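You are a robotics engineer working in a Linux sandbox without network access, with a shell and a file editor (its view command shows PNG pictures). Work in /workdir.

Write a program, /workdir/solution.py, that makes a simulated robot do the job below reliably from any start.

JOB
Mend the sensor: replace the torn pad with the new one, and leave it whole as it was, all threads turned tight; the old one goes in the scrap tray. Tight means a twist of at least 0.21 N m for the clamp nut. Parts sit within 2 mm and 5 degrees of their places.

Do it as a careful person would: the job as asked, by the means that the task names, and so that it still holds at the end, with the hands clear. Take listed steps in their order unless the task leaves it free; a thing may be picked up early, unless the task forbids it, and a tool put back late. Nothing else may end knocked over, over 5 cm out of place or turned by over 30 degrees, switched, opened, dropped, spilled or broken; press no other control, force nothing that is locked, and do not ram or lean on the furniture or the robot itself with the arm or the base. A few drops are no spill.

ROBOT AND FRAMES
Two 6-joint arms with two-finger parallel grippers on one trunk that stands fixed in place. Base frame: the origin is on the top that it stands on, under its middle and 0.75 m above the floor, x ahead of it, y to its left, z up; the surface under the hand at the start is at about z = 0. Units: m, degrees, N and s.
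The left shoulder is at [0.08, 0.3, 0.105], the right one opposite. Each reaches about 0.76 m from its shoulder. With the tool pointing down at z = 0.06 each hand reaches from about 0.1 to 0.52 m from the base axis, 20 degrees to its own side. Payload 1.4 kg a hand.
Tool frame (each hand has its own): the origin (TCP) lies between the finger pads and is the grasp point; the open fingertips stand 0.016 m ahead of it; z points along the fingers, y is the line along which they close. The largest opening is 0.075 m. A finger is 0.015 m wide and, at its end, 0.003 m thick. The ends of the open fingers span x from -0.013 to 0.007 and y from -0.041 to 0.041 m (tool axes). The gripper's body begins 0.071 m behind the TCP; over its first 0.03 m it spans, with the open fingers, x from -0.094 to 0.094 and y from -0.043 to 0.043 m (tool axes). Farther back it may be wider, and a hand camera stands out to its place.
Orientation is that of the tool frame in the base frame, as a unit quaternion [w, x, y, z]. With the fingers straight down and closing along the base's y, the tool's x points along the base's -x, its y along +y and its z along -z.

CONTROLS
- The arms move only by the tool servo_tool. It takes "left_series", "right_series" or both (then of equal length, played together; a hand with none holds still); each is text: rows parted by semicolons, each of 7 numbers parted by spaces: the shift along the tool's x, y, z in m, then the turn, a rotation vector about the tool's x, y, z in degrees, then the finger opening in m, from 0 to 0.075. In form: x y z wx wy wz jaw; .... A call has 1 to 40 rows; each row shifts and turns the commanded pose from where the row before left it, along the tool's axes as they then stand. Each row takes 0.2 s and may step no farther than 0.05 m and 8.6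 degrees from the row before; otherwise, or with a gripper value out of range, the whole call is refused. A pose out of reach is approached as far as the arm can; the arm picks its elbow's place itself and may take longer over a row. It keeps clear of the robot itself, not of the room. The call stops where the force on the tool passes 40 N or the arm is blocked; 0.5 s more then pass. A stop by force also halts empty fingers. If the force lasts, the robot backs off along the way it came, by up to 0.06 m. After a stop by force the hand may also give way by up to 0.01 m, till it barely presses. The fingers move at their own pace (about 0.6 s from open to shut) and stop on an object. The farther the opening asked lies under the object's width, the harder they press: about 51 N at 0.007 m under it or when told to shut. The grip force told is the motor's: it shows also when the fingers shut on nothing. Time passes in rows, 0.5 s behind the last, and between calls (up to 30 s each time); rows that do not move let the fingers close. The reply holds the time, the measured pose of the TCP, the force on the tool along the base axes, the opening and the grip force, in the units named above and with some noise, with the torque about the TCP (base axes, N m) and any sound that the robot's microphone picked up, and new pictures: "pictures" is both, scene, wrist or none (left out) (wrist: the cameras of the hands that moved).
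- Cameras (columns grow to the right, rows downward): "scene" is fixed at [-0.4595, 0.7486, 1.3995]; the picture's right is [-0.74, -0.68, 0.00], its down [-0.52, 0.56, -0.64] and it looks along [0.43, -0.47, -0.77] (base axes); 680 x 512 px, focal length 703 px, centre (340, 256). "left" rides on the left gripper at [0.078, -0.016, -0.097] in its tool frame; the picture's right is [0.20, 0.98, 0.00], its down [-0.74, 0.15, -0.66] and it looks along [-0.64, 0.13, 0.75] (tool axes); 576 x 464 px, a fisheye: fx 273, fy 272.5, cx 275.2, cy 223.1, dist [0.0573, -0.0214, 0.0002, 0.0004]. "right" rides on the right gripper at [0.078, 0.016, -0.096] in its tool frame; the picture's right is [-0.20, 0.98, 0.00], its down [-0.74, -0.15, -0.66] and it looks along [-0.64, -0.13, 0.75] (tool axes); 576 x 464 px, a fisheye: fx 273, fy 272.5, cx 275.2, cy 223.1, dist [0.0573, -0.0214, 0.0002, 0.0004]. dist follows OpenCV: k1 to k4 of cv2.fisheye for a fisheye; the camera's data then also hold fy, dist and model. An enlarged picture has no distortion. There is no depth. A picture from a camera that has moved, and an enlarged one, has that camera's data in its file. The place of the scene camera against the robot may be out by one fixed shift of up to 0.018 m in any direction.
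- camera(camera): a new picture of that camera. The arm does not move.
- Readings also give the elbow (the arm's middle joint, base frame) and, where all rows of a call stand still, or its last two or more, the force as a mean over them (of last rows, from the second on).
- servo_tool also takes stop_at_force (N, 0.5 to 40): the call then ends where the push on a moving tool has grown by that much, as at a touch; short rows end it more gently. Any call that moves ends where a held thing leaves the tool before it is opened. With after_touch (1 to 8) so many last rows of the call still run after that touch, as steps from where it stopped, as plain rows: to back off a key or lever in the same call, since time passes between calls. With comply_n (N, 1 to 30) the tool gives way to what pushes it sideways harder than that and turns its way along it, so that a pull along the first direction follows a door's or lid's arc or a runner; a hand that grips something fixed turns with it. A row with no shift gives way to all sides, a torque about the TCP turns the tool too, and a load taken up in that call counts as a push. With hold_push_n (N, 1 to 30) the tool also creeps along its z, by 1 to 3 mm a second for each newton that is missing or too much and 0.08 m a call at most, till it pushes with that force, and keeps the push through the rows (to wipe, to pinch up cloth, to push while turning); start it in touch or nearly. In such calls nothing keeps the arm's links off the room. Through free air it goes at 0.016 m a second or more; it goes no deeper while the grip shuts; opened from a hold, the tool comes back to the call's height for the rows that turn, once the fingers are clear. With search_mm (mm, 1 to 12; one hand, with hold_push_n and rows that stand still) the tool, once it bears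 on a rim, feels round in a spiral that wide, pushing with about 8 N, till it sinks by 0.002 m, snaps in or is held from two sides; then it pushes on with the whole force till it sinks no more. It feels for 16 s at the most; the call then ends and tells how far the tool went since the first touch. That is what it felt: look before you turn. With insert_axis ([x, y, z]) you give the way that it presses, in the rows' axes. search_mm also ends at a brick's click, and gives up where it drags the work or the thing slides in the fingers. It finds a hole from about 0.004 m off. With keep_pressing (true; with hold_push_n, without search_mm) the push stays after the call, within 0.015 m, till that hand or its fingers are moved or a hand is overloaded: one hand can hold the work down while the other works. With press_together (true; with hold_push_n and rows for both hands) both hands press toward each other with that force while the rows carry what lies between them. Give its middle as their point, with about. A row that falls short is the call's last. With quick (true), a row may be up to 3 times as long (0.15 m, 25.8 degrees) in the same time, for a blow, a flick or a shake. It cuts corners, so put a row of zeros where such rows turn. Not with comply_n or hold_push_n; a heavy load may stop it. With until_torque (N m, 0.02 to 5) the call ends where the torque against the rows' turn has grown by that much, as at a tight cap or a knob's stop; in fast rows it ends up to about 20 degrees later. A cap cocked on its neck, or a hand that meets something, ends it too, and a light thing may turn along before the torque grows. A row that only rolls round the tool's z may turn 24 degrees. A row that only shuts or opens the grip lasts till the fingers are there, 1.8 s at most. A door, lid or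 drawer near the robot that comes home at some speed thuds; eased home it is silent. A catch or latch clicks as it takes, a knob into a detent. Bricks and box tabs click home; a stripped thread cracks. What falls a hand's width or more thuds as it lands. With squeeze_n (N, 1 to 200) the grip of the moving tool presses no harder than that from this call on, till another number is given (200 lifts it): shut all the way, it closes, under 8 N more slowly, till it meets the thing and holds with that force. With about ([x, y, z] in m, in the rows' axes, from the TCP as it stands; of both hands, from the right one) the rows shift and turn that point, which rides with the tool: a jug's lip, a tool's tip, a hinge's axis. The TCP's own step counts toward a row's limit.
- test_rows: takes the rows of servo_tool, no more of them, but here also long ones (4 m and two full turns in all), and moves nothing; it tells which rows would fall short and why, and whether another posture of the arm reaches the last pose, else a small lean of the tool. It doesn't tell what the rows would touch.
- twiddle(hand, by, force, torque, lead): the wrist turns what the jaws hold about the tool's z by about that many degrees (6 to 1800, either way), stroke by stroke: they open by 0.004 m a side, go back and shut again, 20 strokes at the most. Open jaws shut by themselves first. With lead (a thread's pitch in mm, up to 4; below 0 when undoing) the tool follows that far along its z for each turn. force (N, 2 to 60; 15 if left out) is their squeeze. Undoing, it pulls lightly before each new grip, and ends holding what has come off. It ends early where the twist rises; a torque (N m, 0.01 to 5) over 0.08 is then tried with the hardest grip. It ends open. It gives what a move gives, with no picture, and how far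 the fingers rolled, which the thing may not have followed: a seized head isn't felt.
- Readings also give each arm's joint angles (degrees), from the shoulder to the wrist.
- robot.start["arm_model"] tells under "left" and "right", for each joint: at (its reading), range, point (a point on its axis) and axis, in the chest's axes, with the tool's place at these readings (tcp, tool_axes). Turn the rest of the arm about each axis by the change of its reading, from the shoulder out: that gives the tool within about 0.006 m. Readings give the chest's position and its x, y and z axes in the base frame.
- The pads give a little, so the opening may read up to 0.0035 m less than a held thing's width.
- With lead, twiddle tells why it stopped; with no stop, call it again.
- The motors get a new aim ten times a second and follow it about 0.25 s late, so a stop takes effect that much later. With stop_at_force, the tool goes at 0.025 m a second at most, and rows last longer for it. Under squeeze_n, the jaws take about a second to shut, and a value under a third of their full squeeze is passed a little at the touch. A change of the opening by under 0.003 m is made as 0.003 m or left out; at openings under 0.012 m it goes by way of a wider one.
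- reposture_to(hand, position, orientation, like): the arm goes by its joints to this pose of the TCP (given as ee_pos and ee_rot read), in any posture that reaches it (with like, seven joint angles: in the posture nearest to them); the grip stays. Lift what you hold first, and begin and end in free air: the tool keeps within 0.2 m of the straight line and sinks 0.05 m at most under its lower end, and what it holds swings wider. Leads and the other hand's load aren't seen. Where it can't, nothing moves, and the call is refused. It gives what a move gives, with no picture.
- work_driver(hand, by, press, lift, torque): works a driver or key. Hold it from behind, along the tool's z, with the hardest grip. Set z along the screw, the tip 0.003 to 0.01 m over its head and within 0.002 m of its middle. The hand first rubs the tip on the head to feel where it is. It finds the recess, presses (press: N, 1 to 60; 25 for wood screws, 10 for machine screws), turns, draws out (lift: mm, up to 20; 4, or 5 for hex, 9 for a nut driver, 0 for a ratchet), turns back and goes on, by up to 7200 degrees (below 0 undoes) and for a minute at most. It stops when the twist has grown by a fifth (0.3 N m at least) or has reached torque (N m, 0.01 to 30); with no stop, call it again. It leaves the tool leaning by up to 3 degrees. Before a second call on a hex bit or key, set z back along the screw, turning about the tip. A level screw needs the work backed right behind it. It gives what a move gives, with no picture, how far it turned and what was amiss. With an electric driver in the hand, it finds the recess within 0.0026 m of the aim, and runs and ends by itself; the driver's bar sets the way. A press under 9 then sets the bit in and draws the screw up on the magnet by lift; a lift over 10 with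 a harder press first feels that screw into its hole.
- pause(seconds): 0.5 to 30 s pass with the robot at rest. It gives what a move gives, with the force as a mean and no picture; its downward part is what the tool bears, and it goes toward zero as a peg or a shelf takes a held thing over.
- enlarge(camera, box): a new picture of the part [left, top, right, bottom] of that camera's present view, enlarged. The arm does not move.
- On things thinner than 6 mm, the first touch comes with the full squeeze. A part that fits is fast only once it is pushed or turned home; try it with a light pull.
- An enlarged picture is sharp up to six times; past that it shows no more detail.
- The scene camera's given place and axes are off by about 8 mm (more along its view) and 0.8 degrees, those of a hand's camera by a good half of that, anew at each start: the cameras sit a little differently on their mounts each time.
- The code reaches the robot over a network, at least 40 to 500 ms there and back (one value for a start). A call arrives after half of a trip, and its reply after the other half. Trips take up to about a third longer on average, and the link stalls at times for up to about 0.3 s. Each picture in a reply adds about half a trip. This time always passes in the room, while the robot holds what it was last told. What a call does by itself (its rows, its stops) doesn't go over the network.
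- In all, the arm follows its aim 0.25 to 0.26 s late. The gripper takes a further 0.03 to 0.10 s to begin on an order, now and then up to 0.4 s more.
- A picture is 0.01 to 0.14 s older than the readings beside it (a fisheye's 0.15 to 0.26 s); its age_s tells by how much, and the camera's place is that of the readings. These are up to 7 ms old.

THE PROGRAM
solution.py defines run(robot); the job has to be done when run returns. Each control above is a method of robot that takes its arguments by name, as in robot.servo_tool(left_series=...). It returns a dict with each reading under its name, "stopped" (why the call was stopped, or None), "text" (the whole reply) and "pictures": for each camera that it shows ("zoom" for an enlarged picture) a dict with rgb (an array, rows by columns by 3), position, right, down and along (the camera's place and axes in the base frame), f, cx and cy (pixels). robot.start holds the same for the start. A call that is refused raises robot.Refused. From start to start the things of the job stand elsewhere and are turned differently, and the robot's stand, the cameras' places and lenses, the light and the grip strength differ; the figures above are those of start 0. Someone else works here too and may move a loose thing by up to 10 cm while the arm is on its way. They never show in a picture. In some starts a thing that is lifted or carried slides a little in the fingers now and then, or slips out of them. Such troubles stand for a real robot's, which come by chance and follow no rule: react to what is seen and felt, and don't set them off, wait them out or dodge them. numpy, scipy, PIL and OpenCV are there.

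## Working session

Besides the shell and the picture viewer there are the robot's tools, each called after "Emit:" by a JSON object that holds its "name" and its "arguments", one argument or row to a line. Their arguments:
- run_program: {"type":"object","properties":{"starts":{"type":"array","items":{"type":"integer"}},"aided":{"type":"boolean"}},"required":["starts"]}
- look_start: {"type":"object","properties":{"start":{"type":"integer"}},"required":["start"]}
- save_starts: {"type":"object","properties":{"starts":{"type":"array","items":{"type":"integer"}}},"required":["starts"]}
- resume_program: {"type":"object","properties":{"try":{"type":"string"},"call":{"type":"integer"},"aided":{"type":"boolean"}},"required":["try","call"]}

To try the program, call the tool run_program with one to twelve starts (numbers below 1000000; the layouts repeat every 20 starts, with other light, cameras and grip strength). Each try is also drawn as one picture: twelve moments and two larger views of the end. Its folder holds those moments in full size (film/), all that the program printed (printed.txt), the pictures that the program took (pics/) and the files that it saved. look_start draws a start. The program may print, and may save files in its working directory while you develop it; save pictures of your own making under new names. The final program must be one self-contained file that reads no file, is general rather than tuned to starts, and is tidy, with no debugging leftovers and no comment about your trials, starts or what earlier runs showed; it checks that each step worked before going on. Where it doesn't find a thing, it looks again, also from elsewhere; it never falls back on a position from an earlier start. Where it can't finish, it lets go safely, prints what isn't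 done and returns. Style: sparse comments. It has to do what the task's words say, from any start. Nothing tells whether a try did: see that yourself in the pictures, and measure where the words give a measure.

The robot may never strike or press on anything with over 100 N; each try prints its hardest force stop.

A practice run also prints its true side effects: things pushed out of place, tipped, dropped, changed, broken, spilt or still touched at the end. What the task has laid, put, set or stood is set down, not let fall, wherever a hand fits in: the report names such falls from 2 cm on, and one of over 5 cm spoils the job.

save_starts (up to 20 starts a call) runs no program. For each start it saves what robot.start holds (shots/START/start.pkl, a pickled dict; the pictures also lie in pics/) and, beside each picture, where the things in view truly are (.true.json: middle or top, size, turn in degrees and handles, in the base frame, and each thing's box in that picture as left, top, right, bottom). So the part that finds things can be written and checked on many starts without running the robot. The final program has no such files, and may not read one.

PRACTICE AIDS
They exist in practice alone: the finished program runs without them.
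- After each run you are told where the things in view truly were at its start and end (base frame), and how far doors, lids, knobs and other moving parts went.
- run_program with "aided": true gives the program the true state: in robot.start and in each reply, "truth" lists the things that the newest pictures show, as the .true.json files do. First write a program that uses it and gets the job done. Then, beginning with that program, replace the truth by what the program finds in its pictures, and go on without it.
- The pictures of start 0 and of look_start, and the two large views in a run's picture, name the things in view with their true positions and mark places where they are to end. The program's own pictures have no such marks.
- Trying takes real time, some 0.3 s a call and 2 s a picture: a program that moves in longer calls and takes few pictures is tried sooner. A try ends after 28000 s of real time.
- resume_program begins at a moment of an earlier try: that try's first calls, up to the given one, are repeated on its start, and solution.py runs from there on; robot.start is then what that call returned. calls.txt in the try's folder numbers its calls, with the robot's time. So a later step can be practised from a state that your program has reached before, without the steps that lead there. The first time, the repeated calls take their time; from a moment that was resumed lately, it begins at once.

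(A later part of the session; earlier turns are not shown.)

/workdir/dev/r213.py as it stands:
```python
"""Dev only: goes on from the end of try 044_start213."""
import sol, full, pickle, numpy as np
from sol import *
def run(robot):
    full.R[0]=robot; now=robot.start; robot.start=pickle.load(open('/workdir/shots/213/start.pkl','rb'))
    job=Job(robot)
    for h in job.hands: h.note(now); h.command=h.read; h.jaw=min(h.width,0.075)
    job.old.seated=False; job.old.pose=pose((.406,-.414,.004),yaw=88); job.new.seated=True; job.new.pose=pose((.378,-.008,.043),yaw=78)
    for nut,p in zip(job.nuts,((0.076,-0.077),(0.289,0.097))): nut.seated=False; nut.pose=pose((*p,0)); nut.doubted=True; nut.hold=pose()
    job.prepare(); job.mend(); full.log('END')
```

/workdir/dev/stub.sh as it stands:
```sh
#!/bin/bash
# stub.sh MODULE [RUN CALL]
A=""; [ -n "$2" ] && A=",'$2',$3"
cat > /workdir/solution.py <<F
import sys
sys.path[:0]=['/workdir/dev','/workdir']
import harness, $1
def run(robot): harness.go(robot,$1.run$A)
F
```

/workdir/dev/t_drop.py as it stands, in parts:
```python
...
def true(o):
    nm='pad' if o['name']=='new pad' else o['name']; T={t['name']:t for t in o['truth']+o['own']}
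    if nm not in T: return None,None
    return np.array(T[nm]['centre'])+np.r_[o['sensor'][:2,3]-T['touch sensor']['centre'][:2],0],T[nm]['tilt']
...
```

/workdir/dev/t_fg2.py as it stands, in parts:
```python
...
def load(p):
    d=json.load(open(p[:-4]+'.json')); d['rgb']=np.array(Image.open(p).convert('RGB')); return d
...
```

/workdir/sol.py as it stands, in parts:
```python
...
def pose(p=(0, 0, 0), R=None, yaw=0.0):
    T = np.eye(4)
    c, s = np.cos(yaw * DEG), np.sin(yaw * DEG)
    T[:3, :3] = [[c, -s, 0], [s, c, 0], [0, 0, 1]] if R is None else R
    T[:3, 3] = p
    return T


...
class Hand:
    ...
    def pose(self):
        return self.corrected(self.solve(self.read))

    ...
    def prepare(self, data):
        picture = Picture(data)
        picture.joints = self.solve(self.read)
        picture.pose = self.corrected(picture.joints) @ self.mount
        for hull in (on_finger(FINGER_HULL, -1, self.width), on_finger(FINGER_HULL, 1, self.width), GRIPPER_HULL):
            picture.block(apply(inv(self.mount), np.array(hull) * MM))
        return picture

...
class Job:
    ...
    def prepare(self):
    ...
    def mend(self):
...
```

```bash
cd /workdir; cat src/60_job.py
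```

```text
# ---------------------------------------------------------------- the job

LOOKOUTS = [np.array([x, y, 0.0]) for x in (0.2, 0.36) for y in (0, 0.17, -0.17, 0.34, -0.34, 0.48, -0.48)]
GRID = np.moveaxis(np.mgrid[0:400, -440:440], 0, -1) * CELL
NUT_OPEN, NUT_LIGHT, NUT_FIRM = 0.046, 0.025, 0.018
FREE_TURNS, TIGHT = 5.7, 0.42
CRAMPED = 0.1


class Job:
    def __init__(self, robot):
        self.hands = [Hand(robot, name) for name in ('left', 'right')]
        self.frame, self.nuts, self.old, self.new = Frame(), [Nut(-1), Nut(1)], Pad(torn=True), Pad(torn=False)
        self.sensor, self.tray = Sensor(self.frame, self.nuts), Tray()
        self.things = [self.sensor, self.tray, self.frame, *self.nuts, self.old, self.new]
        self.bare, self.checked = np.zeros(GRID.shape[:2], bool), False

    def place(self, thing):
        return self.sensor.pose @ thing.seat if thing.seated else thing.pose

    def holder(self, part):
        return next((hand for hand in self.hands if hand.held is part), None)

    def lying(self, but=None):
        return [thing for thing in self.things
                if thing is not but and thing.pose is not None and not thing.seated and not self.holder(thing)]

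    @staticmethod
    def nearest(hands, T):
        return sorted(hands, key=lambda hand: np.linalg.norm(T[:2, 3] - hand.base))

    def go(self, hand, goal):
        for other in self.hands:
            if other is not hand:
                other.withdraw()
        hand.travel(goal, lambda T: self.floor(hand.held, T))

    def floor(self, part, T):
        """The least height for a travelling hand. A part is carried low, except over the sensor."""
        if part is None:
            return TRAVEL
        P = apply(inv(self.sensor.pose) @ T, np.vstack([apply(part.hold, part.shape.corners()), WRIST]))
        return T[2, 3] + (np.interp(BODY.distance(P[:, :2]), [0.035, 0.075], [0.084, 0.042]) - P[:, 2]).max()

    # ------------------------------------------------------------ looking

    def look(self, hand, thing=None, guess=None, doubt=0):
        picture = hand.look() if guess is None else hand.look(thing.middle(guess), thing.view + doubt * MM)
        if hand.held and hand.held is not thing:
            picture.block(apply(inv(hand.mount) @ hand.held.hold, hand.held.shape.corners()), 8)
        for part in filter(lambda other: isinstance(other, Part), self.lying()):
            if thing is self.tray and part.lies_on(thing) or thing is self.sensor and self.in_the_way(part):
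                picture.block(apply(inv(picture.pose) @ part.pose, part.shape.corners()), 8)
        if isinstance(thing, Part) and not thing.seated and thing is not hand.held:
            picture.screens.append((inv(self.sensor.pose) @ picture.pose, self.sensor.screen(thing)))
        return picture

    def hidden(self, part, T, camera):
        """The share of a part at T that lies behind the sensor for a camera."""
        P, eye = apply(inv(self.sensor.pose) @ T, part.shape.corners()), (inv(self.sensor.pose) @ camera)[:3, 3]
        return self.sensor.shape.hides(P, eye, -3 * MM).mean() if P[:, 2].mean() < 0.035 else 0.0

    def see(self, hand, thing, guess, doubt):
        picture = self.look(hand, thing, guess, doubt)
        return picture, thing.measure(picture, guess, doubt)

    def spot(self, hand, thing, guess, doubt):
        """The picture and the thing's pose in it, if it shows the thing at a likely place."""
        picture, T = self.see(hand, thing, guess, doubt)
        return (picture, T) if T is not None and self.is_likely(thing, picture.pose @ T) else None

    def survey(self, hand, view, thing=None):
        """Take a wide picture and note where the table is bare."""
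        self.go(hand, view)
        picture = self.look(hand, thing)
        if hand.sightings:
            plan = Plan(picture, 0.0)
            ij = ((plan.xy - GRID[0, 0]) / CELL).round().astype(int)
            known = plan.seen & ((ij >= 0) & (ij < self.bare.shape)).all(-1)
            self.bare[tuple(ij[known].T)] = plan.bare()[known]
        return picture

    def views(self, hand, point, height):
        """Poses that show a point from the front and from either side."""
        front = hand.viewpoint(point, height)
        return [front] + [T for T in (front @ pose(yaw=-75), front @ pose(yaw=75)) if self.ease(hand, T, lift=0.0) > 0]

    def search(self, thing, near, hands):
        """Look from one place after another, the nearest first."""
        for point in [near] + sorted(LOOKOUTS, key=lambda p: np.linalg.norm(p - near)):
            hand = self.nearest(hands, pose(point))[0]
            closely = point is near and isinstance(thing, Part)
            for view in self.views(hand, point, 0.14) if closely else [hand.viewpoint(point)]:
                for guess in thing.candidates(self.survey(hand, view, thing), self.sensor):
                    seen = self.spot(hand, thing, guess, thing.rough)
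                    if seen and (thing in self.nuts or isinstance(thing, Pad) and tilt_of(guess) > thing.most_tilt):
                        seen = self.confirm(hand, thing, seen[0].pose @ seen[1])
                    if seen:
                        return hand, *seen
        raise Failed('the %s is nowhere to be seen' % thing.name)

    def confirm(self, hand, part, T):
        """What seems to be a part by its outline must show at the same place in a closer view of its face."""
        def worth(view):
            camera = view @ hand.mount
            return min(abs(unit((camera - T)[:3, 3]) @ T[:3, 2]), 0.6) - self.hidden(part, T, camera)
        for view in sorted(self.views(hand, part.middle(T), TRAVEL), key=worth, reverse=True)[:2]:
            self.go(hand, view)
            seen = self.spot(hand, part, T, 12)
            if seen and np.linalg.norm(part.middle(seen[0].pose @ seen[1]) - part.middle(T)) < 0.016:
                return seen
        return None

    def is_likely(self, thing, T):
        """Rule out a part's twin, and what only looks like it: that seems to lie far off, afloat or sunk."""
        if not isinstance(thing, Part):
            return True
        twins = [self.place(other) for other in self.things if type(other) is type(thing) and other is not thing]
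        if thing in self.nuts or tilt_of(T) > thing.most_tilt:
            if T[0, 3] > 0.48 or any(np.linalg.norm((twin - T)[:2, 3]) < 0.017 for twin in twins):
                return False
        P = apply(inv(self.sensor.pose) @ T, thing.shape.corners())
        sunk = (BODY.top * (BODY.distance(P[:, :2]) < -0.012) - P[:, 2]).max()
        return sunk < 0.018 and P[:, 2].min() < (0.085 if PLATE.distance(P[:, :2]).min() < 0 else 0.03)

    def find(self, thing, near):
        hand, picture, T = self.search(thing, np.array([*near[:2], 0.0]), self.hands)
        thing.doubted = False
        if thing is self.sensor:
            return self.learn(hand, picture, T)
        thing.pose, thing.seated = way_round(picture.pose @ T, thing.pose), False
        if isinstance(thing, Part) and self.in_the_way(thing, 0.03):
            if np.linalg.norm((thing.pose - self.sensor.pose @ thing.seat)[:2, 3]) < 0.012:
                self.go(hand, hand.facing((*thing.pose[:2, 3], TRAVEL)))
            self.inspect(hand, thing)
        if isinstance(thing, Part) and np.linalg.norm((thing.pose - self.tray.pose)[:2, 3]) < 0.14:
            self.view_tray()

    def view_tray(self):
        hand = self.nearest(self.hands, self.tray.pose)[0]
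        self.go(hand, hand.viewpoint(self.tray.pose[:3, 3] * [1, 1, 0], TRAVEL))
        self.locate(hand, self.tray)
        return hand

    def learn(self, hand, picture, T):
        """Take in a sighting of the sensor: a small miss is the arm's, a large one means that it was moved."""
        known = self.sensor.pose
        T = inv(picture.pose) @ way_round(picture.pose @ T, known)
        yaw = yaw_of(picture.pose @ T)
        seen = pose((*(picture.pose[:3, 3] - apply(pose(yaw=yaw), inv(T)[:3, 3]))[:2], 0), yaw=yaw)
        limit = 0.05 if not hand.sightings else 0.02 if len(hand.sightings) < 4 else 0.01
        if known is None or np.linalg.norm(difference(seen, known) * [1, 1, 0, 0, 0, 0.12]) > limit:
            self.sensor.pose = seen
        hand.learn(picture, T, self.sensor.pose)
        return self.sensor.pose is known

    def sight(self, hand):
        """Correct the hand's pose by the sensor."""
        for doubt in (6, 20):
            picture, T = self.see(hand, self.sensor, self.sensor.pose, doubt)
            if T is not None and self.learn(hand, picture, T):
                return
            if T is not None:
                raise Retry('the sensor has been moved')
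        self.sensor.doubted = True
        raise Retry('the sensor is not where it was')

    def locate(self, hand, thing, doubts=(8, 20)):
        """Measure a thing anew where it is thought to be; tells how far off that was."""
        guess = self.place(thing)
        for doubt in doubts:
            seen = self.spot(hand, thing, guess, doubt)
            if seen:
                thing.pose, thing.doubted = seen[0].pose @ seen[1], False
                return np.linalg.norm((thing.pose - guess)[:2, 3])
        thing.pose, thing.seated, thing.doubted = guess, False, True
        raise Retry('the %s is not where it was' % thing.name)

    def inspect(self, hand, part, slack=1.0):
        """Tell by sight whether a part is in its seat."""
        self.sight(hand)
        self.locate(hand, part)
        part.seated = part.sits(inv(self.sensor.pose) @ part.pose, slack)
        return part.seated

    def check_hold(self, hand):
        """Measure how the part lies in the fingers."""
        part = hand.held
        for doubt in (4, 12):
            _, T = self.see(hand, part, hand.pose @ part.hold, doubt)
            if T is not None:
                part.hold = hand.mount @ T
                return True
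        return False

    # ------------------------------------------------------------ planning

    def clearance(self, points, part):
        """The least sideways distance (mm) of points from the things that reach up to them, the part aside."""
        solids = [(thing.pose, thing.shape) for thing in self.lying(part) if thing is not self.sensor]
        solids += [(self.sensor.pose, solid) for solid in [PLATE] + self.sensor.model().solids]
        gaps = [1.0]
        for T, solid in solids:
            low = points[points[:, 2] < apply(T, solid.corners())[:, 2].max()]
            gap = solid.distance(apply(inv(T), low)[:, :2])
            gaps += list(np.maximum(gap, -gap - TRAY_WALL * MM) if solid is self.tray.shape else gap)
        return min(gaps) / MM

    def ease(self, hand, T, part=None, lift=0.02):
        """How well the hand can work at a pose, by the play of its joints and its room; below zero it cannot."""
        wrist = apply(T, WRIST) - [0, 0, 0.009]
        crowded = np.hypot(*wrist[:, :2].T).min() < 0.05 or np.linalg.norm(T[:2, 3] - hand.base * [1, -1]) < 0.17
        if crowded or wrist[:, 2].min() < 0 or not 0.14 < hand.room(T) < 0.62:
            return -1.0
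        ease = min(hand.margin(T, 27) - 3, hand.margin(lifted(T, lift)) + 1, 15)
        if ease > 0:
            ease = min(ease, (hand.room(hand.command_for(T)) - 0.155) / (2 * MM))
        if ease <= 0 or wrist[:, 2].min() < 0.08 and self.clearance(wrist, part) < 10:
            return -1.0
        ease *= 0.1 ** sum(gap_between(T, lifted(barred, (T - barred)[2, 3])) < 0.025 for barred in hand.barred)
        return ease / (1 + 20 * max((wrist[:, 0] - 0.39 - np.minimum(0.6 * wrist[:, 2], 0.05)).max(), 0))

    def ease_of_taking(self, hand, T, part, width):
        """The ease of a grasp. It is CRAMPED where the fingers rub on something, and falls with each failure."""
        ease = self.ease(hand, T, part)
        if ease > 0 and not part.seated:
            fingers = np.vstack([on_finger(FINGER_HULL, side, width + spare * MM) * MM
                                 for side in (-1, 1) for spare in (2, 7, 12, 17)])
            ease = min(ease, max(self.clearance(apply(T, fingers), part), CRAMPED))
            ease *= 1 - 0.95 * self.hidden(part, part.pose, lifted(T, 0.03) @ hand.mount)
        for other, tried, across in part.attempts:
            ease *= 0.5 if other is hand and gap_between(T, tried) < 0.03 else 1
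            ease *= 0.4 if across == width and abs(T[:3, 1] @ tried[:3, 1]) > 0.8 else 1
        return ease

    def plan(self, part, hands, goals=()):
        """The best hand, tool pose and width for taking a part, or None. With goals, no cramped grasp will do."""
        best, choice = 0.0, None
        for grasp, width, worth in part.grasps():
            for hand in self.nearest(hands, self.place(part)):
                if 15 * worth > best:
                    ease = self.ease_of_taking(hand, self.place(part) @ grasp, part, width)
                    if goals and ease * worth > best:
                        ease = min(ease * (ease > CRAMPED), max(self.ease(hand, goal @ grasp, part) for goal in goals))
                    if ease * worth > best:
                        best, choice = ease * worth, (hand, self.place(part) @ grasp, width)
        return choice

    def choose(self, part):
        choice = self.plan(part, self.hands)
        if choice is None:
            raise Failed('the %s is out of reach' % part.name)
        return choice

    def best_goal(self, hand, goals):
        """Of the poses for the held part, the index of the one that suits the arm best, or None."""
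        tools = [goal @ inv(hand.held.hold) for goal in goals]
        eases = [self.ease(hand, T) - abs(wrap(heading(T) - hand.azimuth(T))) / 1000 for T in tools]
        return int(np.argmax(eases)) if max(eases) > -0.5 else None

    def free_spot(self, hands, part):
        """The nearest bare place to the sensor where the hands can put a part and take it again."""
        free, cells = self.bare.copy(), np.dstack([GRID, 0 * self.bare])
        for T, shape in [(self.sensor.pose, PLATE)] + [(thing.pose, thing.shape) for thing in self.lying(part)]:
            free &= shape.distance(apply(inv(T), cells)[..., :2]) > 0.02
        room = cv2.distanceTransform(free.astype(np.uint8), cv2.DIST_L2, 5) * CELL - np.linalg.norm(part.shape.half)
        good = (room > 0.008) & (np.linalg.norm(GRID, axis=-1) > 0.18) & (GRID[..., 0] > 0.13) & (GRID[..., 0] < 0.37)
        for hand in hands:
            reach = np.linalg.norm(GRID - hand.base, axis=-1)
            good &= (reach > 0.18) & (reach < (0.34 if len(hands) == 1 else 0.43))
        cost = np.linalg.norm(GRID - self.sensor.pose[:2, 3], axis=-1) - 4 * np.minimum(room, 0.03)
        return GRID[good][cost[good].argmin()] if good.any() else None

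    # ------------------------------------------------------------ handling

    def take(self, part, hand, goal, width):
        hand.jaw = width + 0.017
        part.attempts.append((hand, goal, width))
        for height in (0.045, 0.02):
< truncated lines 280-377 >
...       """The poses in which a part fits. The frame goes back the way round that it was, if a hand can do that."""
        hand, home = self.holder(part), [self.sensor.pose @ part.seat]
        if part is self.frame and (self.best_goal(hand, home) == 0 if hand else self.plan(part, self.hands, home)):
            return [part.seat]
        return [part.seat @ pose(yaw=turn) for turn in part.turns]

    def insert(self, part, hands):
        """Bring a part into its seat and keep hold of it."""
        seats = self.seats(part)
        goals = [self.sensor.pose @ seat for seat in seats]
        hand = self.fetch(part, hands, goals)
        seat = pose(part.aim()) @ seats[self.best_goal(hand, goals)]

        def tool(height):
            return lifted(self.sensor.pose @ seat, height * MM) @ inv(part.hold)

        def observe():
            if not self.check_hold(hand) or part.slant > part.most_slant:
                self.park(hand, [hand])
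                raise Retry('the %s lies badly in the fingers' % part.name)
            self.sight(hand)
            return inv(self.sensor.pose) @ hand.pose @ part.hold

        for height in (STUD_TOP + 15 - part.seat[2, 3] / MM, part.entry + 7):
            self.go(hand, tool(height))
            observe()
        for count in range(6):
            hand.close_in(tool(part.entry + 3.5))
            corners = part.shape.corners()
            miss = apply(observe(), corners) - apply(lifted(seat, (part.entry + 3.5) * MM), corners)
            if abs(miss * [1, 1, 0.35]).max() < (0.45 + 0.08 * count) * MM:
                break
        lag = difference(hand.aim, hand.pose)
        for rubbing in (False, True):
            if rubbing:
                hand.wiggle(displaced(tool(0), lag), 1.6 * MM)
            hand.feel(-1, (part.entry + 8) * MM, 1.5 * MM)
            seen = observe()
            if part.is_in(seen):
                return hand
            if not rubbing:
                part.misses.append((seen - part.seat)[:3, 3])
        raise Retry('the %s does not go in' % part.name)

    # ------------------------------------------------------------ threads

    def over_nut(self, hand, nut, roll, rise=0.0):
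        """The hand on a nut, with the fingertips above the pad."""
        height = max(nut.seat[2, 3] / MM + nut.tip, POCKET_FLOOR + PAD_HEIGHT + 2) + TIP + rise
        return hand.facing((*(self.sensor.pose @ nut.seat)[:2, 3], height * MM), roll)

    def swing(self, hand, nut):
        """The widest range through which the hand can roll on a nut."""
        best, low = (0, 0), None
        for roll in range(-110, 111, 10):
            T = self.over_nut(hand, nut, roll)
            T[2, 3] = (THREAD_TOP + nut.tip + TIP) * MM
            if self.ease(hand, T, lift=0.0) <= 0:
                low = None
            elif low is None:
                low = roll
            elif roll - low > best[1] - best[0]:
                best = low, roll
        return best

    def hand_for(self, nut):
        hands = self.nearest(self.hands, self.sensor.pose @ nut.seat)
        hand = max(hands, key=lambda hand: np.ptp(self.swing(hand, nut)))
        if np.ptp(self.swing(hand, nut)) < 30:
            raise Failed('a clamp nut is out of reach')
        return hand

    def reach_nut(self, nut, hand, way):
        """Put the open fingers round a nut, ready to undo it (way 1) or do it up (-1)."""
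        first, last = self.swing(hand, nut)[::way]
        hand.jaw = NUT_OPEN
        for roll in (last, (first + last) / 2, first):
            self.go(hand, self.over_nut(hand, nut, roll, 24))
            self.sight(hand)
        hand.move(self.over_nut(hand, nut, first), 0.004)

    def stroke(self, hand, nut, end):
        """Roll the hand round a nut; if it grips, it follows the thread."""
        start = hand.aim
        roll = wrap(heading(start) - hand.azimuth(start))
        turns = (end - roll) / 360 * hand.gripping
        n, xy = int(abs(end - roll) / 12) + 1, self.place(nut)[:2, 3]
        done = np.minimum(np.arange(1, n + 2) / n, 1)
        if hand.gripping:
            rise = turns * THREAD_PITCH * MM * done
        else:
            rise = (self.over_nut(hand, nut, end, 3.5)[2, 3] - start[2, 3]) * np.minimum(6 * done, 1)
        nut.engaged = np.clip(nut.engaged - turns, 0.0, THREAD_TURNS)
        path = [hand.facing((*xy, start[2, 3] + dz), roll + (end - roll) * k) for k, dz in zip(done, rise)]
        hand.follow(path, quick=True)

    def regrip(self, hand, nut, roll, jaw):
        if hand.gripping:
            hand.grip(NUT_OPEN)
            self.stroke(hand, nut, roll)
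        self.sight(hand)
        hand.settle(self.over_nut(hand, nut, roll), 1.2 * MM, 2)
        hand.grip(jaw)
        if not 0.0255 < hand.width < 0.03:
            hand.grip(NUT_OPEN)
            nut.pose, nut.doubted = self.place(nut), True
            raise Retry('the fingers did not close on a clamp nut')

    def comes_off(self, hand, nut):
        """Pull lightly on a nut. If it is free, it stays in the hand."""
        aim, nut.pose, nut.hold = hand.aim, self.place(nut), inv(hand.pose) @ self.place(nut)
        if hand.feel(1, 0.007):
            hand.follow([aim, aim])
            return False
        hand.held, nut.seated, nut.engaged = nut, False, 0.0
        return True

    def undo(self, nut, hand):
        first, last = self.swing(hand, nut)
        self.reach_nut(nut, hand, 1)
        nut.tight = False
        for count in range(int(12 * 360 / (last - first))):
            self.regrip(hand, nut, first, NUT_LIGHT if count else NUT_FIRM)
            self.stroke(hand, nut, last)
            if nut.engaged < 0.2 and self.comes_off(hand, nut):
                return
        raise Failed('a clamp nut does not come off')

    def start_thread(self, nut, hand):
        """Give a nut its first turn on the stud, and try whether it has caught."""
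        last, first = self.swing(hand, nut)
        self.stroke(hand, nut, last)
        while nut.engaged < 0.25:
            self.regrip(hand, nut, first, NUT_LIGHT)
            self.stroke(hand, nut, last)
        if self.comes_off(hand, nut):
            raise Retry('a clamp nut did not catch its thread')

    def do_up(self, nut, hand):
        """Run a nut down with a light grip, then tighten it in small steps with a firm one."""
        last, first = self.swing(hand, nut)
        while nut.engaged < FREE_TURNS - 0.05:
            self.regrip(hand, nut, first, NUT_LIGHT)
            self.stroke(hand, nut, max(last, first - (FREE_TURNS - nut.engaged) * 360))
            if hand.torque[2] > np.median(hand.roll_drag) + 0.2 and len(hand.roll_drag) > 3:
                break
            hand.roll_drag.append(hand.torque[2])
        for _ in range(int(720 / (first - last)) + 1):
            self.regrip(hand, nut, first, NUT_FIRM)
            roll, twisting = first, 0.0
            while roll > last and twisting < TIGHT:
                roll -= 4 if twisting > 0.1 else 10
                self.stroke(hand, nut, roll)
                twisting = hand.torque[2] - np.median(hand.roll_drag)
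            if twisting >= TIGHT:
                return
        raise Failed('a clamp nut does not get tight')

    # ------------------------------------------------------------ steps

    def wake(self, hand):
        """Tell how the hand's camera sits, and how the arm's readings err."""
        for point in sorted(LOOKOUTS, key=lambda p: np.linalg.norm(p[:2] - hand.base))[:5]:
            if hand.find_fingers():
                break
            self.go(hand, hand.viewpoint(point))
        else:
            raise Failed('the %s camera does not show the fingers' % hand.name)
        between = np.r_[np.mean([hand.base for hand in self.hands], 0) + [0.2, 0], 0]
        self.learn(*self.search(self.sensor, between if self.sensor.pose is None else self.sensor.pose[:3, 3], [hand]))
        for roll in (-55, 55):
            self.go(hand, hand.viewpoint(self.sensor.middle(self.sensor.pose), 0.135) @ pose(yaw=roll))
            self.sight(hand)

    def prepare(self):
        for hand in self.hands:
            hand.withdraw()
        for hand in self.hands:
            if len(hand.sightings) < 3:
                self.wake(hand)
        for thing, hand in ((self.tray, self.hands[1]), (self.new, self.hands[0])):
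            if thing.pose is None:
                self.find(thing, hand.base + [0.27, 0])

    def in_the_way(self, part, margin=0.003):
        if part.seated or self.holder(part):
            return True
        return PLATE.distance(apply(inv(self.sensor.pose) @ part.pose, part.shape.corners())[:, :2]).min() < margin

    def piled(self):
        """The parts that have come to lie on others or, save the torn pad, in the tray; the topmost first."""
        loose = self.lying(self.sensor)
        pairs = [(part, other) for part, other in permutations(loose, 2)
                 if part is not self.tray and (part, other) != (self.old, self.tray) and part.lies_on(other)]
        return sorted((part for part, _ in pairs), key=lambda part: any(part is other for _, other in pairs))

    def set_aside(self, part):
        if not self.holder(part):
            screwed = part.seated and part in self.nuts
            hand = self.hand_for(part) if screwed else self.choose(part)[0]
            self.find_room(hand, [hand], part)
            if screwed:
                self.undo(part, hand)
        hand = self.lift(part)
        self.park(hand, [hand])

    def scrapped(self):
        return not (self.old.seated or self.holder(self.old)) and \
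            self.tray.shape.distance(apply(inv(self.tray.pose), self.old.pose[:3, 3])[:2]) < -0.022

    def scrap(self, pad):
        lies = [pose(), pad.resting(pad.pose)] if pad.tipped else [pose()]
        floor = lifted(self.tray.pose, TRAY_FLOOR * MM)
        hand = self.fetch(pad, self.hands, [floor @ pose(yaw=yaw) @ lie for lie in lies for yaw in range(0, 360, 45)])
        self.hover(hand, (*self.tray.pose[:2, 3], TRAY_FLOOR * MM), 0.038)
        if self.locate(hand, self.tray) > 0.025:
            raise Retry('the tray has been moved')
        if not self.set_down(hand, (*self.tray.pose[:2, 3], TRAY_FLOOR * MM)):
            raise Retry('the torn pad did not get down to the floor of the tray')
        self.locate(self.view_tray(), pad)

    def fit(self, part):
        hand = self.insert(part, self.hands)
        self.release(hand)
        part.seated = part.doubted = True
        if not self.inspect(hand, part):
            raise Retry('the %s is not in its seat' % part.name)

    def fasten(self, nut):
        hand = self.hand_for(nut)
        if nut.seated:
            self.reach_nut(nut, hand, -1)
            self.regrip(hand, nut, self.swing(hand, nut)[1], NUT_LIGHT)
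            hand.feel(-1, 0.005, 1.5 * MM)
        else:
            nut.engaged = 0.0
            self.insert(nut, [hand])
            hand.held, nut.seated = None, True
        if nut.engaged < 0.7:
            self.start_thread(nut, hand)
        self.do_up(nut, hand)
        hand.nudge([0, 0, 0, 0, 0, difference(hand.pose, hand.aim)[5]])
        hand.grip(NUT_OPEN)
        hand.move(lifted(hand.aim, 0.024), 0.005)
        nut.engaged = THREAD_TURNS
        if not self.inspect(hand, nut):
            raise Failed('a clamp nut jammed before it was down')
        nut.tight = True

    def check(self):
        """Look the finished work over."""
        self.locate(self.view_tray(), self.old)
        hand = self.nearest(self.hands, self.sensor.pose)[0]
        self.go(hand, hand.viewpoint(self.sensor.middle(self.sensor.pose), 0.125))
        self.inspect(hand, self.new, 1.5)
        self.checked = True

    def pending(self):
        """The steps that are left, in their order."""
        if self.new.pose is None:
            return [('find the parts and mend the sensor', self.prepare)]
        above = [*self.nuts, self.frame] if not self.new.seated else [] if self.frame.seated else self.nuts
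        steps = [('lay the %s on the table' % part.name, self.set_aside, part) for part in self.piled()]
        steps += [('take off the ' + part.name, self.set_aside, part) for part in above if self.in_the_way(part)]
        steps += [('stand up the ' + part.name, self.set_aside, part) for part in (self.new, *self.nuts) if part.tipped]
        if not self.scrapped():
            steps.append(('put the torn pad in the tray', self.scrap, self.old))
        for part in (self.new, self.frame):
            if not part.seated or part in above:
                steps.append(('fit the ' + part.name, self.fit, part))
        for nut in self.nuts:
            if above or not nut.tight:
                steps.append(('tighten the ' + nut.name, self.fasten, nut))
        if steps or not self.checked:
            self.checked = False
            steps.append(('check the work', self.check))
        held = [hand.held for hand in self.hands if hand.held and hand.held not in steps[0]]
        return [('put down the ' + part.name, self.set_aside, part) for part in held] + steps

    def recover(self):
        """Free the hands, also of a nut that is on its stud, and find what has gone astray."""
        for hand in self.hands:
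            if hand.gripping and not hand.held:
                hand.grip(min(hand.width + 0.018, OPEN))
            elif hand.cornered:
                hand.back_off()
        for thing in self.things:
            if thing.doubted:
                self.find(thing, thing.pose[:2, 3])

    def leave(self):
        """Lay down what is still held and take the hands away."""
        for hand in self.hands:
            for action in (lambda: hand.held and self.park(hand, [hand]),
                           lambda: hand.held and hand.feel(-1, 0.2, 4 * MM) and self.release(hand),
                           lambda: hand.held or hand.grip(min(max(hand.jaw, hand.width + 0.018 * hand.gripping), OPEN)),
                           hand.withdraw):
                try:
                    action()
                except Exception as trouble:
                    print('While leaving:', trouble)

    def mend(self):
        tries = Counter()
        try:
            while self.pending():
                try:
                    self.recover()
                    for words, step, *things in self.pending()[:1]:
                        tries[words] += 1
                        if tries[words] > 14:
                            raise Failed('a step went wrong again and again')
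                        step(*things)
                except Retry as trouble:
                    print('Looking again:', trouble)
                    tries[None] += 1
                    if tries[None] > 40:
                        raise Failed('too much went wrong')
            print('The sensor is mended.')
        except Exception as trouble:
            print('Gave up: %s. Not done: %s.' % (trouble, ', '.join(step[0] for step in self.pending())))
        self.leave()


def run(robot):
    Job(robot).mend()
```

```bash
cd /workdir; grep -n -i "sensor\|base\|housing" runs/044_start213/*.txt | head -20; ls runs/044_start213; ls shots/213/pics 2>/dev/null; cat dev/full.py; cat dev/harness.py
```

```text
calls.txt
film
film.png
pics
printed.txt
solution.py
000_left.json
000_left.png
000_left.true.json
000_right.json
000_right.png
000_right.true.json
000_scene.json
000_scene.png
000_scene.true.json
"""Dev only: runs sol.Job with tracing."""
import traceback, sol, functools, time, cv2, numpy as np
from dbg import *
R=[None]; D=[0]; LAST=[]; N=[0]
def name(a):
    if isinstance(a,(sol.Thing,sol.Hand)): return a.name+(('+' if a.seat[0,3]>0 else '-') if isinstance(a,sol.Nut) else '')
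    if isinstance(a,np.ndarray) and a.shape==(4,4): return '[%.1f %.1f %.1f y%.1f t%.1f]'%(*a[:3,3]*1000,yaw_of(a),tilt_of(a))
    if isinstance(a,np.ndarray): return str(a.round(3))
    if isinstance(a,(list,tuple)): return '('+','.join(name(x) for x in a[:3])+')' if len(a)<4 else '(..)'
    if isinstance(a,(float,np.floating)): return '%.4g'%a
    if isinstance(a,sol.Picture): return 'pic'
    return str(a)
def log(*a): print('%4d %6.1f'%(R[0].n,R[0].clock),' '*D[0]+' '.join(str(x) for x in a))
def st(h): return 'at %s lag %s w %.1f F %s M %s'%(name(h.pose@DOWN),sx(difference(h.aim,h.pose)).round(1),h.width*1000,h.force,h.torque)
def trace(cls,n,before=True,after=None):
    f=getattr(cls,n)
    @functools.wraps(f)
    def g(self,*a,**k):
        if before: log(n,*[name(x) for x in a])
        D[0]+=1
        try: r=f(self,*a,**k)
        except (sol.Retry,sol.Failed): raise
        except Exception: traceback.print_exc(file=__import__('sys').stdout); raise
        finally: D[0]-=1
        if after: log(n,*([] if before else [name(x) for x in a]),'->',name(r) if r is not None else '',after(self,a,r))
        return r
    setattr(cls,n,g)
for n in 'set_aside find take park set_down insert undo do_up start_thread wake remove scrap fit fasten leave release find_room check'.split():
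    if hasattr(sol.Job,n): trace(sol.Job,n)
trace(sol.Job,'pending',False); trace(sol.Job,'recover',False); trace(sol.Job,'prepare',False)
for n in 'plan inspect comes_off hand_for'.split(): trace(sol.Job,n,False,lambda s,a,r:'')
trace(sol.Job,'stroke',False,lambda s,a,r:'eng %.2f '%a[1].engaged+st(a[0]))
for n in 'feel settle wiggle close_in'.split(): trace(sol.Hand,n,False,lambda s,a,r:st(s))
trace(sol.Hand,'find_fingers',False,lambda s,a,r:show(inv(s.given_mount)@s.mount))
_grip=sol.Hand.grip
def grip(s,jaw):
    _grip(s,jaw)
    if s.gripping: log('grip %.1f'%(jaw*1000),st(s))
sol.Hand.grip=grip
_init=sol.Match.__init__
def init(s,*a,**k): _init(s,*a,**k); LAST.append(s)
sol.Match.__init__=init
_see=sol.Job.see
def see(s,hand,thing,guess,doubt):
    LAST.clear(); t=time.process_time(); pic,T=_see(s,hand,thing,guess,doubt)
    m=max(LAST,key=lambda m:m.count) if LAST else None
    mid=pose((0,0,thing.shape.top))
    log('see',hand.name[0],name(thing),doubt,'q %.2f n %d'%(m.quality,m.count) if m else '','NONE' if T is None else 'innov %s'%show(inv(guess@mid)@pic.pose@T@mid).round(1),'' if T is None else name(pic.pose@T),'cpu %.1f'%(time.process_time()-t))
    im=draw(m) if m else pic.rgb.astype(np.uint8).copy()
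    if not m and T is not None:
        for u in pic.project(apply(T,thing.shape.corners()[:len(thing.shape.corners())//2])): cv2.circle(im,tuple(u.round().astype(int).tolist()),2,(0,255,0),-1)
    cv2.imwrite('s%04d.jpg'%R[0].n,im[...,::-1],[cv2.IMWRITE_JPEG_QUALITY,85])
    return pic,T
sol.Job.see=see
def run(robot):
    R[0]=robot; sol.run(robot); log('END')
"""Dev only: wraps the robot, logs every call and reply, sends prints to a file; can replay an earlier log."""
import pickle, sys, time, traceback, cv2, numpy as np, contextlib
def pack(r):
    o=dict(r); o['pictures']={}
    for k,p in (r.get('pictures') or {}).items():
        q=dict(p); q['rgb']=cv2.imencode('.png',np.ascontiguousarray(p['rgb']),[cv2.IMWRITE_PNG_COMPRESSION,1])[1]; o['pictures'][k]=q
    return o
def load(d):
    out=[]
    with open(d+'/log.pkl','rb') as f:
        while True:
            try: n,kw,r=pickle.load(f)
            except EOFError: break
            for p in r.get('pictures',{}).values(): p['rgb']=cv2.imdecode(p['rgb'],1)
            out.append((n,kw,r))
    return out
class Ended(BaseException): pass
class Proxy:
    def __init__(s,robot,script=()):
        s._r=robot; s._script=script; s.start=script[0][2] if script else robot.start
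        s.Refused=robot.Refused if robot else ValueError; s._f=open('log.pkl','wb') if robot else None; s.n=0; s.clock=0
        s._log('start',{},s.start)
    def _log(s,n,kw,r):
        if s._f: pickle.dump((n,kw,pack(r)),s._f); s._f.flush()
    def __getattr__(s,n):
        def g(**kw):
            if s.n+1<len(s._script):
                name,_,r=s._script[s.n+1]
                assert name==n,'replay differs at call %d: %s for %s'%(s.n+1,n,name)
                if s.n+2==len(s._script): print('--- live from here')
            elif s._r is None: raise Ended
            else: r=getattr(s._r,n)(**kw)
            s.n+=1; s.clock=r.get('clock',s.clock); s._log(n,kw,r); return r
        return g
def go(robot,fn,replay=None,upto=None):
    with open('out.txt','w',buffering=1) as f, contextlib.redirect_stdout(f):
        t=time.time()
        try: fn(Proxy(robot,load('/workdir/runs/'+replay)[:upto+1] if replay else ()))
        except Exception: traceback.print_exc(file=f); print('CRASH',file=sys.stderr)
        print('real %.0f s'%(time.time()-t))
```

```bash
cd /workdir; sed -n 275,380p src/60_job.py; diff dev/sol_v14.py sol.py
```

```text
    def take(self, part, hand, goal, width):
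        hand.jaw = width + 0.017
        part.attempts.append((hand, goal, width))
        for height in (0.045, 0.02):
            self.go(hand, lifted(goal, height))
            if part.seated:
                self.inspect(hand, part, 1.5)
            elif self.hidden(part, part.pose, hand.pose @ hand.mount) > 0.25:
                self.sight(hand)
            else:
                self.locate(hand, part)
            goals = [self.place(part) @ grasp for grasp, across, _ in part.grasps() if across == width]
            shifts = [gap_between(T, goal) for T in goals]
            if min(shifts, default=1.0) > 0.02:
                raise Retry('the %s lies otherwise than it did' % part.name)
            goal = goals[np.argmin(shifts)]
        hand.move(goal, 0.004, 1)
        hand.settle(goal, 0.8 * MM)
        hand.grip(width - part.squeeze * MM)
        if not hand.gripping or hand.width > width + 0.8 * MM:
            hand.grip(width + 0.017)
            part.pose, part.doubted = self.place(part), True
            raise Retry('the fingers did not close on the %s' % part.name)
        caught, part.hold = self.in_the_way(part), inv(hand.pose) @ self.place(part)
        hand.held, part.seated, part.attempts = part, False, []
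        part.misses.clear()
        if caught and hand.feel(1, (part.entry + 3) * MM, 3 * MM):
            hand.wiggle(hand.aim, 1.5 * MM)
            if hand.feel(1, (part.entry + 3) * MM):
                raise Failed('the %s is stuck' % part.name)

    def fetch(self, part, hands, goals):
        """Get a part squarely into one of the hands that reaches one of the goals, putting it down if need be."""
        for _ in range(5):
            hand = self.holder(part)
            if hand in hands and self.best_goal(hand, goals) is not None:
                if part.centred:
                    return hand
                self.park(hand, [hand])
            elif hand:
                self.park(hand, self.hands)
            self.take(part, *(self.plan(part, hands, goals) or self.choose(part)))
        raise Failed('no hand can bring the %s to its place' % part.name)

    def lift(self, part):
        if not self.holder(part):
            self.take(part, *self.choose(part))
        return self.holder(part)

    def release(self, hand):
        part, hand.held = hand.held, None
        part.pose = hand.pose @ part.hold
        hand.relax()
        hand.grip(min(hand.width + 0.018, OPEN))
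        hand.move(lifted(hand.aim, 0.028), 0.005)

    def hover(self, hand, point, height):
        """Bring the held part over a point, turned as suits the arm. Gives the pose for it there, or None."""
        for lie in hand.held.lies():
            goals = [pose(point, yaw=yaw) @ lie for yaw in range(0, 360, 30)]
            best = self.best_goal(hand, goals)
            if best is not None:
                self.go(hand, lifted(goals[best], height) @ inv(hand.held.hold))
                return goals[best]
        return None

    def set_down(self, hand, point):
        """Lower the held part by touch; tells whether it came to rest at the point's height."""
        part = hand.held
        if self.hover(hand, point, 0.038) is None:
            return False
        self.check_hold(hand)
        goal = self.hover(hand, point, 0.016)
        if goal is None or not hand.feel(-1, 0.035) or (hand.pose @ part.hold - goal)[2, 3] > 0.012:
            return False
        self.release(hand)
        self.locate(hand, part)
        return True

    def find_room(self, hand, hands, part):
        """Look for bare table where all of the given hands reach a part."""
        near = np.mean([hand.home[:2, 3] for hand in hands], 0)
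        for point in sorted(LOOKOUTS, key=lambda p: np.linalg.norm(p[:2] - near))[:6]:
            spot = self.free_spot(hands, part)
            self.survey(hand, hand.viewpoint(point if spot is None else np.r_[spot, 0]))
            if spot is not None and self.free_spot(hands, part) is not None:
                return
        raise Failed('there is no room for the %s' % part.name)

    def park(self, hand, hands):
        part = hand.held
        for _ in range(4):
            if self.free_spot(hands, part) is None:
                self.find_room(hand, hands, part)
            spot = self.free_spot(hands, part)
            if self.set_down(hand, (*spot, 0)):
                return
            self.bare[np.linalg.norm(GRID - spot, axis=-1) < 0.03] = False
        raise Failed('the %s could not be set down' % part.name)

    def seats(self, part):
        """The poses in which a part fits. The frame goes back the way round that it was, if a hand can do that."""
        hand, home = self.holder(part), [self.sensor.pose @ part.seat]
        if part is self.frame and (self.best_goal(hand, home) == 0 if hand else self.plan(part, self.hands, home)):
            return [part.seat]
1144c1144
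<         """What the hand cannot set upright, it sets down less tipped than it was."""
---
>         """What the hand cannot set upright, it sets down less tipped than it was, or else as it was."""
1148a1149
>         yield self.resting(self.pose)
1189a1191,1199
> 
>     def grasps(self):
>         """One that has rolled on its rim into a cramped place can be carried off by its faces."""
>         yield from super().grasps()
>         if self.tipped and abs(tilt_of(self.pose) - 90) < 15:
>             middle = apply(self.pose, [0, 0, self.shape.top / 2])
>             for (yaw, _), turn, lean in product(self.sides(), (-90, 90), range(-36, 37, 6)):
>                 T = pose(middle, yaw=yaw + turn) @ pitched(lean) @ DOWN @ pose((0, 0, (6 - TIP) * MM))
>                 yield inv(self.pose) @ T, NUT_HEIGHT * MM, 0.005 / (1 + abs(lean) / 12)
```

```bash
cd /workdir; python - <<'E'
import json,glob
for f in glob.glob('shots/213/pics/*scene.true.json'):
    d=json.load(open(f)); print(json.dumps(d)[:1800])
E
sed -n 1095,1260p sol.py
```

```text
{"time_s": 0.0, "things": [{"name": "touch sensor", "centre": [0.378, -0.008, 0.032], "size": [0.16, 0.11, 0.064], "yaw": -102.0, "tilt": 0, "foot_top_z": [0.0, 0.065], "box": [311, 233, 367, 291]}, {"name": "pad", "centre": [0.299, 0.254, 0.017], "size": [0.05, 0.04, 0.018], "yaw": -100.0, "tilt": 0, "foot_top_z": [0.008, 0.026], "box": [247, 214, 268, 233]}, {"name": "clamp frame", "centre": [0.378, -0.008, 0.052], "size": [0.12, 0.054, 0.008], "yaw": -102.0, "tilt": 0, "foot_top_z": [0.048, 0.056], "box": [323, 231, 364, 271]}, {"name": "clamp nut", "centre": [0.387, 0.037, 0.063], "size": [0.028, 0.028, 0.015], "yaw": -102.0, "tilt": 0, "foot_top_z": [0.055, 0.07], "box": [329, 231, 339, 241]}, {"name": "clamp nut", "centre": [0.368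, -0.053, 0.063], "size": [0.028, 0.028, 0.015], "yaw": -102.0, "tilt": 0, "foot_top_z": [0.055, 0.07], "box": [347, 253, 358, 264]}, {"name": "torn pad", "centre": [0.378, -0.008, 0.052], "size": [0.05, 0.04, 0.018], "yaw": -102.0, "tilt": 0, "foot_top_z": [0.043, 0.061], "box": [335, 242, 352, 257]}, {"name": "scrap", "top": [0.406, -0.413, 0.004], "size": [0.134, 0.104], "yaw": -102.0}, {"name": "small white box", "centre": [0.531, 0.301, 0.034], "size": [0.068, 0.068, 0.068], "yaw": -90.0, "tilt": 0, "foot_top_z": [0.0, 0.068], "box": [290, 150, 323, 189]}, {"name": "scrap tray", "centre": [0.406, -0.413, 0.013], "size": [0.14, 0.11, 0.025], "yaw": -102.0, "tilt": 0, "foot_top_z": [0.0, 0.025], "box": [435, 314, 505, 378]}, {"name": "kitting board", "centre": [0.306, 0.2, 0.004], "size": [0.14, 0.14, 0.008], "yaw": -108.0, "tilt": 0, "foot_top_z": [0.0, 0.008], "box": [240, 210, 305, 261]}, {"name": "leaflet", "centre": [0.575, -0.1, 0.133], "size": [0.42, 0.193, 0.265], "yaw": -90.0, "tilt": 0, "foot_top_z": [0.0, 0.265], "box": [340
    """A small part that may come to rest on its side or upside down.

    rests are the ways in which it may lie, safe_tilts those from which it won't roll over when let go.
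    roam is how far it may get when it falls. least_facing leaves out the views from the side
    in which any straight edges would pass for it.
    """
    torn = False

    @property
    def tipped(self):
        return not self.seated and tilt_of(self.pose) > self.most_tilt

    def candidates(self, picture, sensor):
        """The likeliest outlines on the table, on the sensor's plate and on its top."""
        matches = []
        for height, centre, radius, count in ((0.017, self.pose, self.roam, 200), (0.031, sensor.pose, 0.1, 80),
                                              (0.065, sensor.pose, 0.075, 40)):
            found = Plan(picture, height).outlines(self, centre[:2, 3], radius)
            matches += [Match(picture, self.model(), inv(picture.pose) @ T, spread(4, 6, 8, 6), (5, 3, 2))
                        for T in found[-count:]]
        return self.distinct(picture, [(match.score, picture.pose @ match.T) for match in matches])

    def match(self, picture, guess, doubt):
        best, middle = super().match(picture, guess, doubt), self.middle(guess)
        if self.seated or best.score > 0.7:
            return best
        found = Plan(picture, middle[2]).outlines(self, middle[:2], 0.012 + doubt * MM)
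        middle = np.mean([self.middle(T) for T in found[-6:]] or [middle], 0)
        for reaches in ((24, 16, 8, 2), (16, 8, 4, 2)):
            if best.score <= 0.7:
                best = self.rematch(picture, best, [pose(middle) @ rest for rest in self.rests], reaches)
                middle = self.middle(picture.pose @ best.T)
        return best

    def grasps(self):
        """A part that has tipped over and is still needed is taken with the hand leaning toward its top."""
        if not self.tipped:
            yield from super().grasps()
            return
        middle, tilt = self.middle(self.pose), tilt_of(self.pose)
        height = (middle[2] - apply(self.pose, self.shape.corners())[:, 2].min()) / MM
        leans = range(38, 33 if tilt > 150 and not self.torn else -12, -3)
        for (yaw, width), lean, turn in product(self.sides(), leans, (0, 180)):
            depth = min((height - 2 - 6 * abs(np.sin(lean * DEG))) / np.cos(lean * DEG), 7)
            T = pose(middle, yaw=yaw) @ pitched(lean) @ pose(yaw=turn) @ DOWN @ pose((0, 0, (depth - TIP) * MM))
            grasp = inv(self.pose) @ T
            yield grasp, width * MM, np.exp(-tilt_of((T if self.torn else grasp) @ DOWN) / 25)

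    def lies(self):
        """What the hand cannot set upright, it sets down less tipped than it was, or else as it was."""
        for tilt, way in product(self.safe_tilts if self.slant > 10 else [0], (-1, 1)):
            T = self.resting(inv(self.hold) @ pitched(way * tilt) @ self.hold)
            if tilt_of(T @ inv(self.hold) @ DOWN) < 41:
                yield T
        yield self.resting(self.pose)


class Nut(Tumbler):
    """engaged counts its turns on the stud."""
    grips, tip, squeeze, entry = dict.fromkeys(range(0, 360, 30), 27.5), 3.0, 3.5, STUD_TOP - THREAD_TOP
    turns, leans, most_slant, most_tilt = range(0, 360, 30), (0, -15, 15, -22, 22, -30, 30), 7, 20
    rough, view, roam, least_facing = 12, 0.06, 0.6, 0.4
    enough, plenty = (0.52, 50), (0.67, 50)
    rests = [pose(), pitched(180)] + [pose(yaw=yaw) @ pitched(tilt) for tilt in (39, 90) for yaw in range(0, 360, 20)]
    safe_tilts = [*range(0, 109, 3), 180]

    def __init__(self, side):
        super().__init__('clamp nut', disc(28, 0, NUT_HEIGHT), (side * STUD_X, 0, FRAME_TOP))
        self.tight = False

    @property
    def engaged(self):
        return (THREAD_TOP - self.seat[2, 3] / MM) / THREAD_PITCH

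    @engaged.setter
    def engaged(self, turns):
        self.seat[2, 3] = (THREAD_TOP - turns * THREAD_PITCH) * MM

    def is_in(self, T):
        return self.sits(T, 1.6) and T[2, 3] < (THREAD_TOP + 1.4) * MM

    def sits(self, T, slack=1.0):
        miss = (T - self.seat)[:3, 3] / MM
        return max(np.hypot(*miss[:2]), abs(miss[2]) * 0.8, tilt_of(T) / 5) < 2.5 * slack

    def model(self):
        return nut_model()

    def match(self, picture, guess, doubt):
        """A nut looks much the same either way up. Its turn about its own axis stays that of the guess."""
        best = super().match(picture, guess, doubt)
        if not self.seated:
            upturned = picture.pose @ best.T @ pose(self.middle(pose())) @ pitched(180)
            best = self.rematch(picture, best, [upturned], (16, 8, 4, 2))
        best.T = best.T @ pose(yaw=-yaw_of(inv(guess) @ picture.pose @ best.T))
        return best

    def grasps(self):
        """One that has rolled on its rim into a cramped place can be carried off by its faces."""
        yield from super().grasps()
        if self.tipped and abs(tilt_of(self.pose) - 90) < 15:
            middle = apply(self.pose, [0, 0, self.shape.top / 2])
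            for (yaw, _), turn, lean in product(self.sides(), (-90, 90), range(-36, 37, 6)):
                T = pose(middle, yaw=yaw + turn) @ pitched(lean) @ DOWN @ pose((0, 0, (6 - TIP) * MM))
                yield inv(self.pose) @ T, NUT_HEIGHT * MM, 0.005 / (1 + abs(lean) / 12)

    def sides(self):
        """The ways in which a hand may lean on the tipped part, each with the width between its fingers."""
        yaws = range(0, 360, 20) if tilt_of(self.pose) > 150 else [np.arctan2(*self.pose[1::-1, 2]) / DEG]
        return [(yaw, self.grips[0]) for yaw in yaws]


class Pad(Tumbler):
    """Upright, it is told by its dots and taken by its gel; tipped over, by its edges and its flange."""
    grips, tip, squeeze, entry = {0: 30, 90: 40, 180: 30, 270: 40}, 9.0, 3.2, BODY_TOP - POCKET_FLOOR
    rough, view, waist, roam, least_facing = 50, 0.038, 0.15, 0.16, 0.0
    enough, plenty = (0.6, 50), (0.81, 100)
    rests = [pose(yaw=yaw) @ pitched(tilt) @ pose(yaw=turn)
             for tilt, turn in [(180, 0), *product((75, 110, 150), (0, 90))] for yaw in range(0, 360, 15)]
    safe_tilts = [*range(0, 50, 3), 113, 180]

    def __init__(self, torn):
        super().__init__('torn pad' if torn else 'new pad', Prism(50, 40, 0, 0, PAD_HEIGHT), (0, 0, POCKET_FLOOR), torn)
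        self.torn = torn

    def model(self):
        return pad_model()

    def candidates(self, picture, sensor):
        """First places that tile the view: the dots show only in an enlarged picture."""
        ahead = pose((*picture.pose[:2, 3], 0), yaw=np.arctan2(*picture.pose[1::-1, 2]) / DEG)
        yield from (ahead @ pose((x, y, 0.008)) for x in (0.11, 0.0) for y in (0, -0.12, 0.12))
        if self.hold is not None:
            yield from super().candidates(picture, sensor)

    def measure(self, picture, guess, doubt):
        near = inv(picture.pose) @ guess
        for T in pads_in(picture, self.middle(guess)[2] + 0.015, near if doubt < 5 else None):
            place = picture.pose @ T
            plausible = tilt_of(place) < self.most_tilt and abs(place[2, 3] - guess[2, 3]) < 0.06
            if plausible and self.is_torn(picture, T) == self.torn:
                return way_round(T, near)
        return super().measure(picture, guess, min(doubt, 12)) if tilt_of(guess) > self.most_tilt else None

    def sides(self):
        return [(np.arctan2(*(way * self.pose[1::-1, axis])) / DEG + 90, 2 * self.shape.half[axis] / MM)
                for axis in (0, 1) for way in (-1, 1) if abs(self.pose[2, axis]) < 0.72]

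    @staticmethod
    def is_torn(picture, T):
        """A tear shows between the dots as a streak that is darker than both its sides."""
        ij = np.moveaxis(np.mgrid[-1.5:2, -2.5:2.6:0.2], 0, -1)
        P = np.dstack([ij * DOT_PITCH, np.full(ij.shape[:2], PAD_HEIGHT)]) * MM
        shade = np.log(picture.sample(picture.project(apply(T, P))).mean(-1) + 10)
        return np.median((np.minimum(shade[:, :-8], shade[:, 8:]) - shade[:, 4:-4]).max(1)) > 0.3


class Sensor(Thing):
    view, enough, plenty = 0.09, (0.47, 80), (0.47, 80)

    def __init__(self, frame, nuts):
        super().__init__('sensor', Prism(120, 54, 3, 0, FRAME_TOP))
        self.frame, self.nuts = frame, nuts

    def model(self):
        gel = Prism(40, 30, 3, BODY_TOP, POCKET_FLOOR + PAD_HEIGHT)
```

```bash
cd /workdir; python - <<'E'
s=open('dev/r213.py').read()
s=s.replace("    job.prepare(); job.mend()","    job.sensor.pose=pose((.378,-.008,0),yaw=78)\n    job.prepare(); job.mend()")
open('dev/r213.py','w').write(s)
E
cat runs/044_start213/printed.txt | head -20; dev/stub.sh r213
```

```text
Looking again: the clamp nut slipped out of the fingers
Gave up: the clamp nut is out of reach. Not done: stand up the clamp nut, tighten the clamp nut, tighten the clamp nut, check the work.
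```

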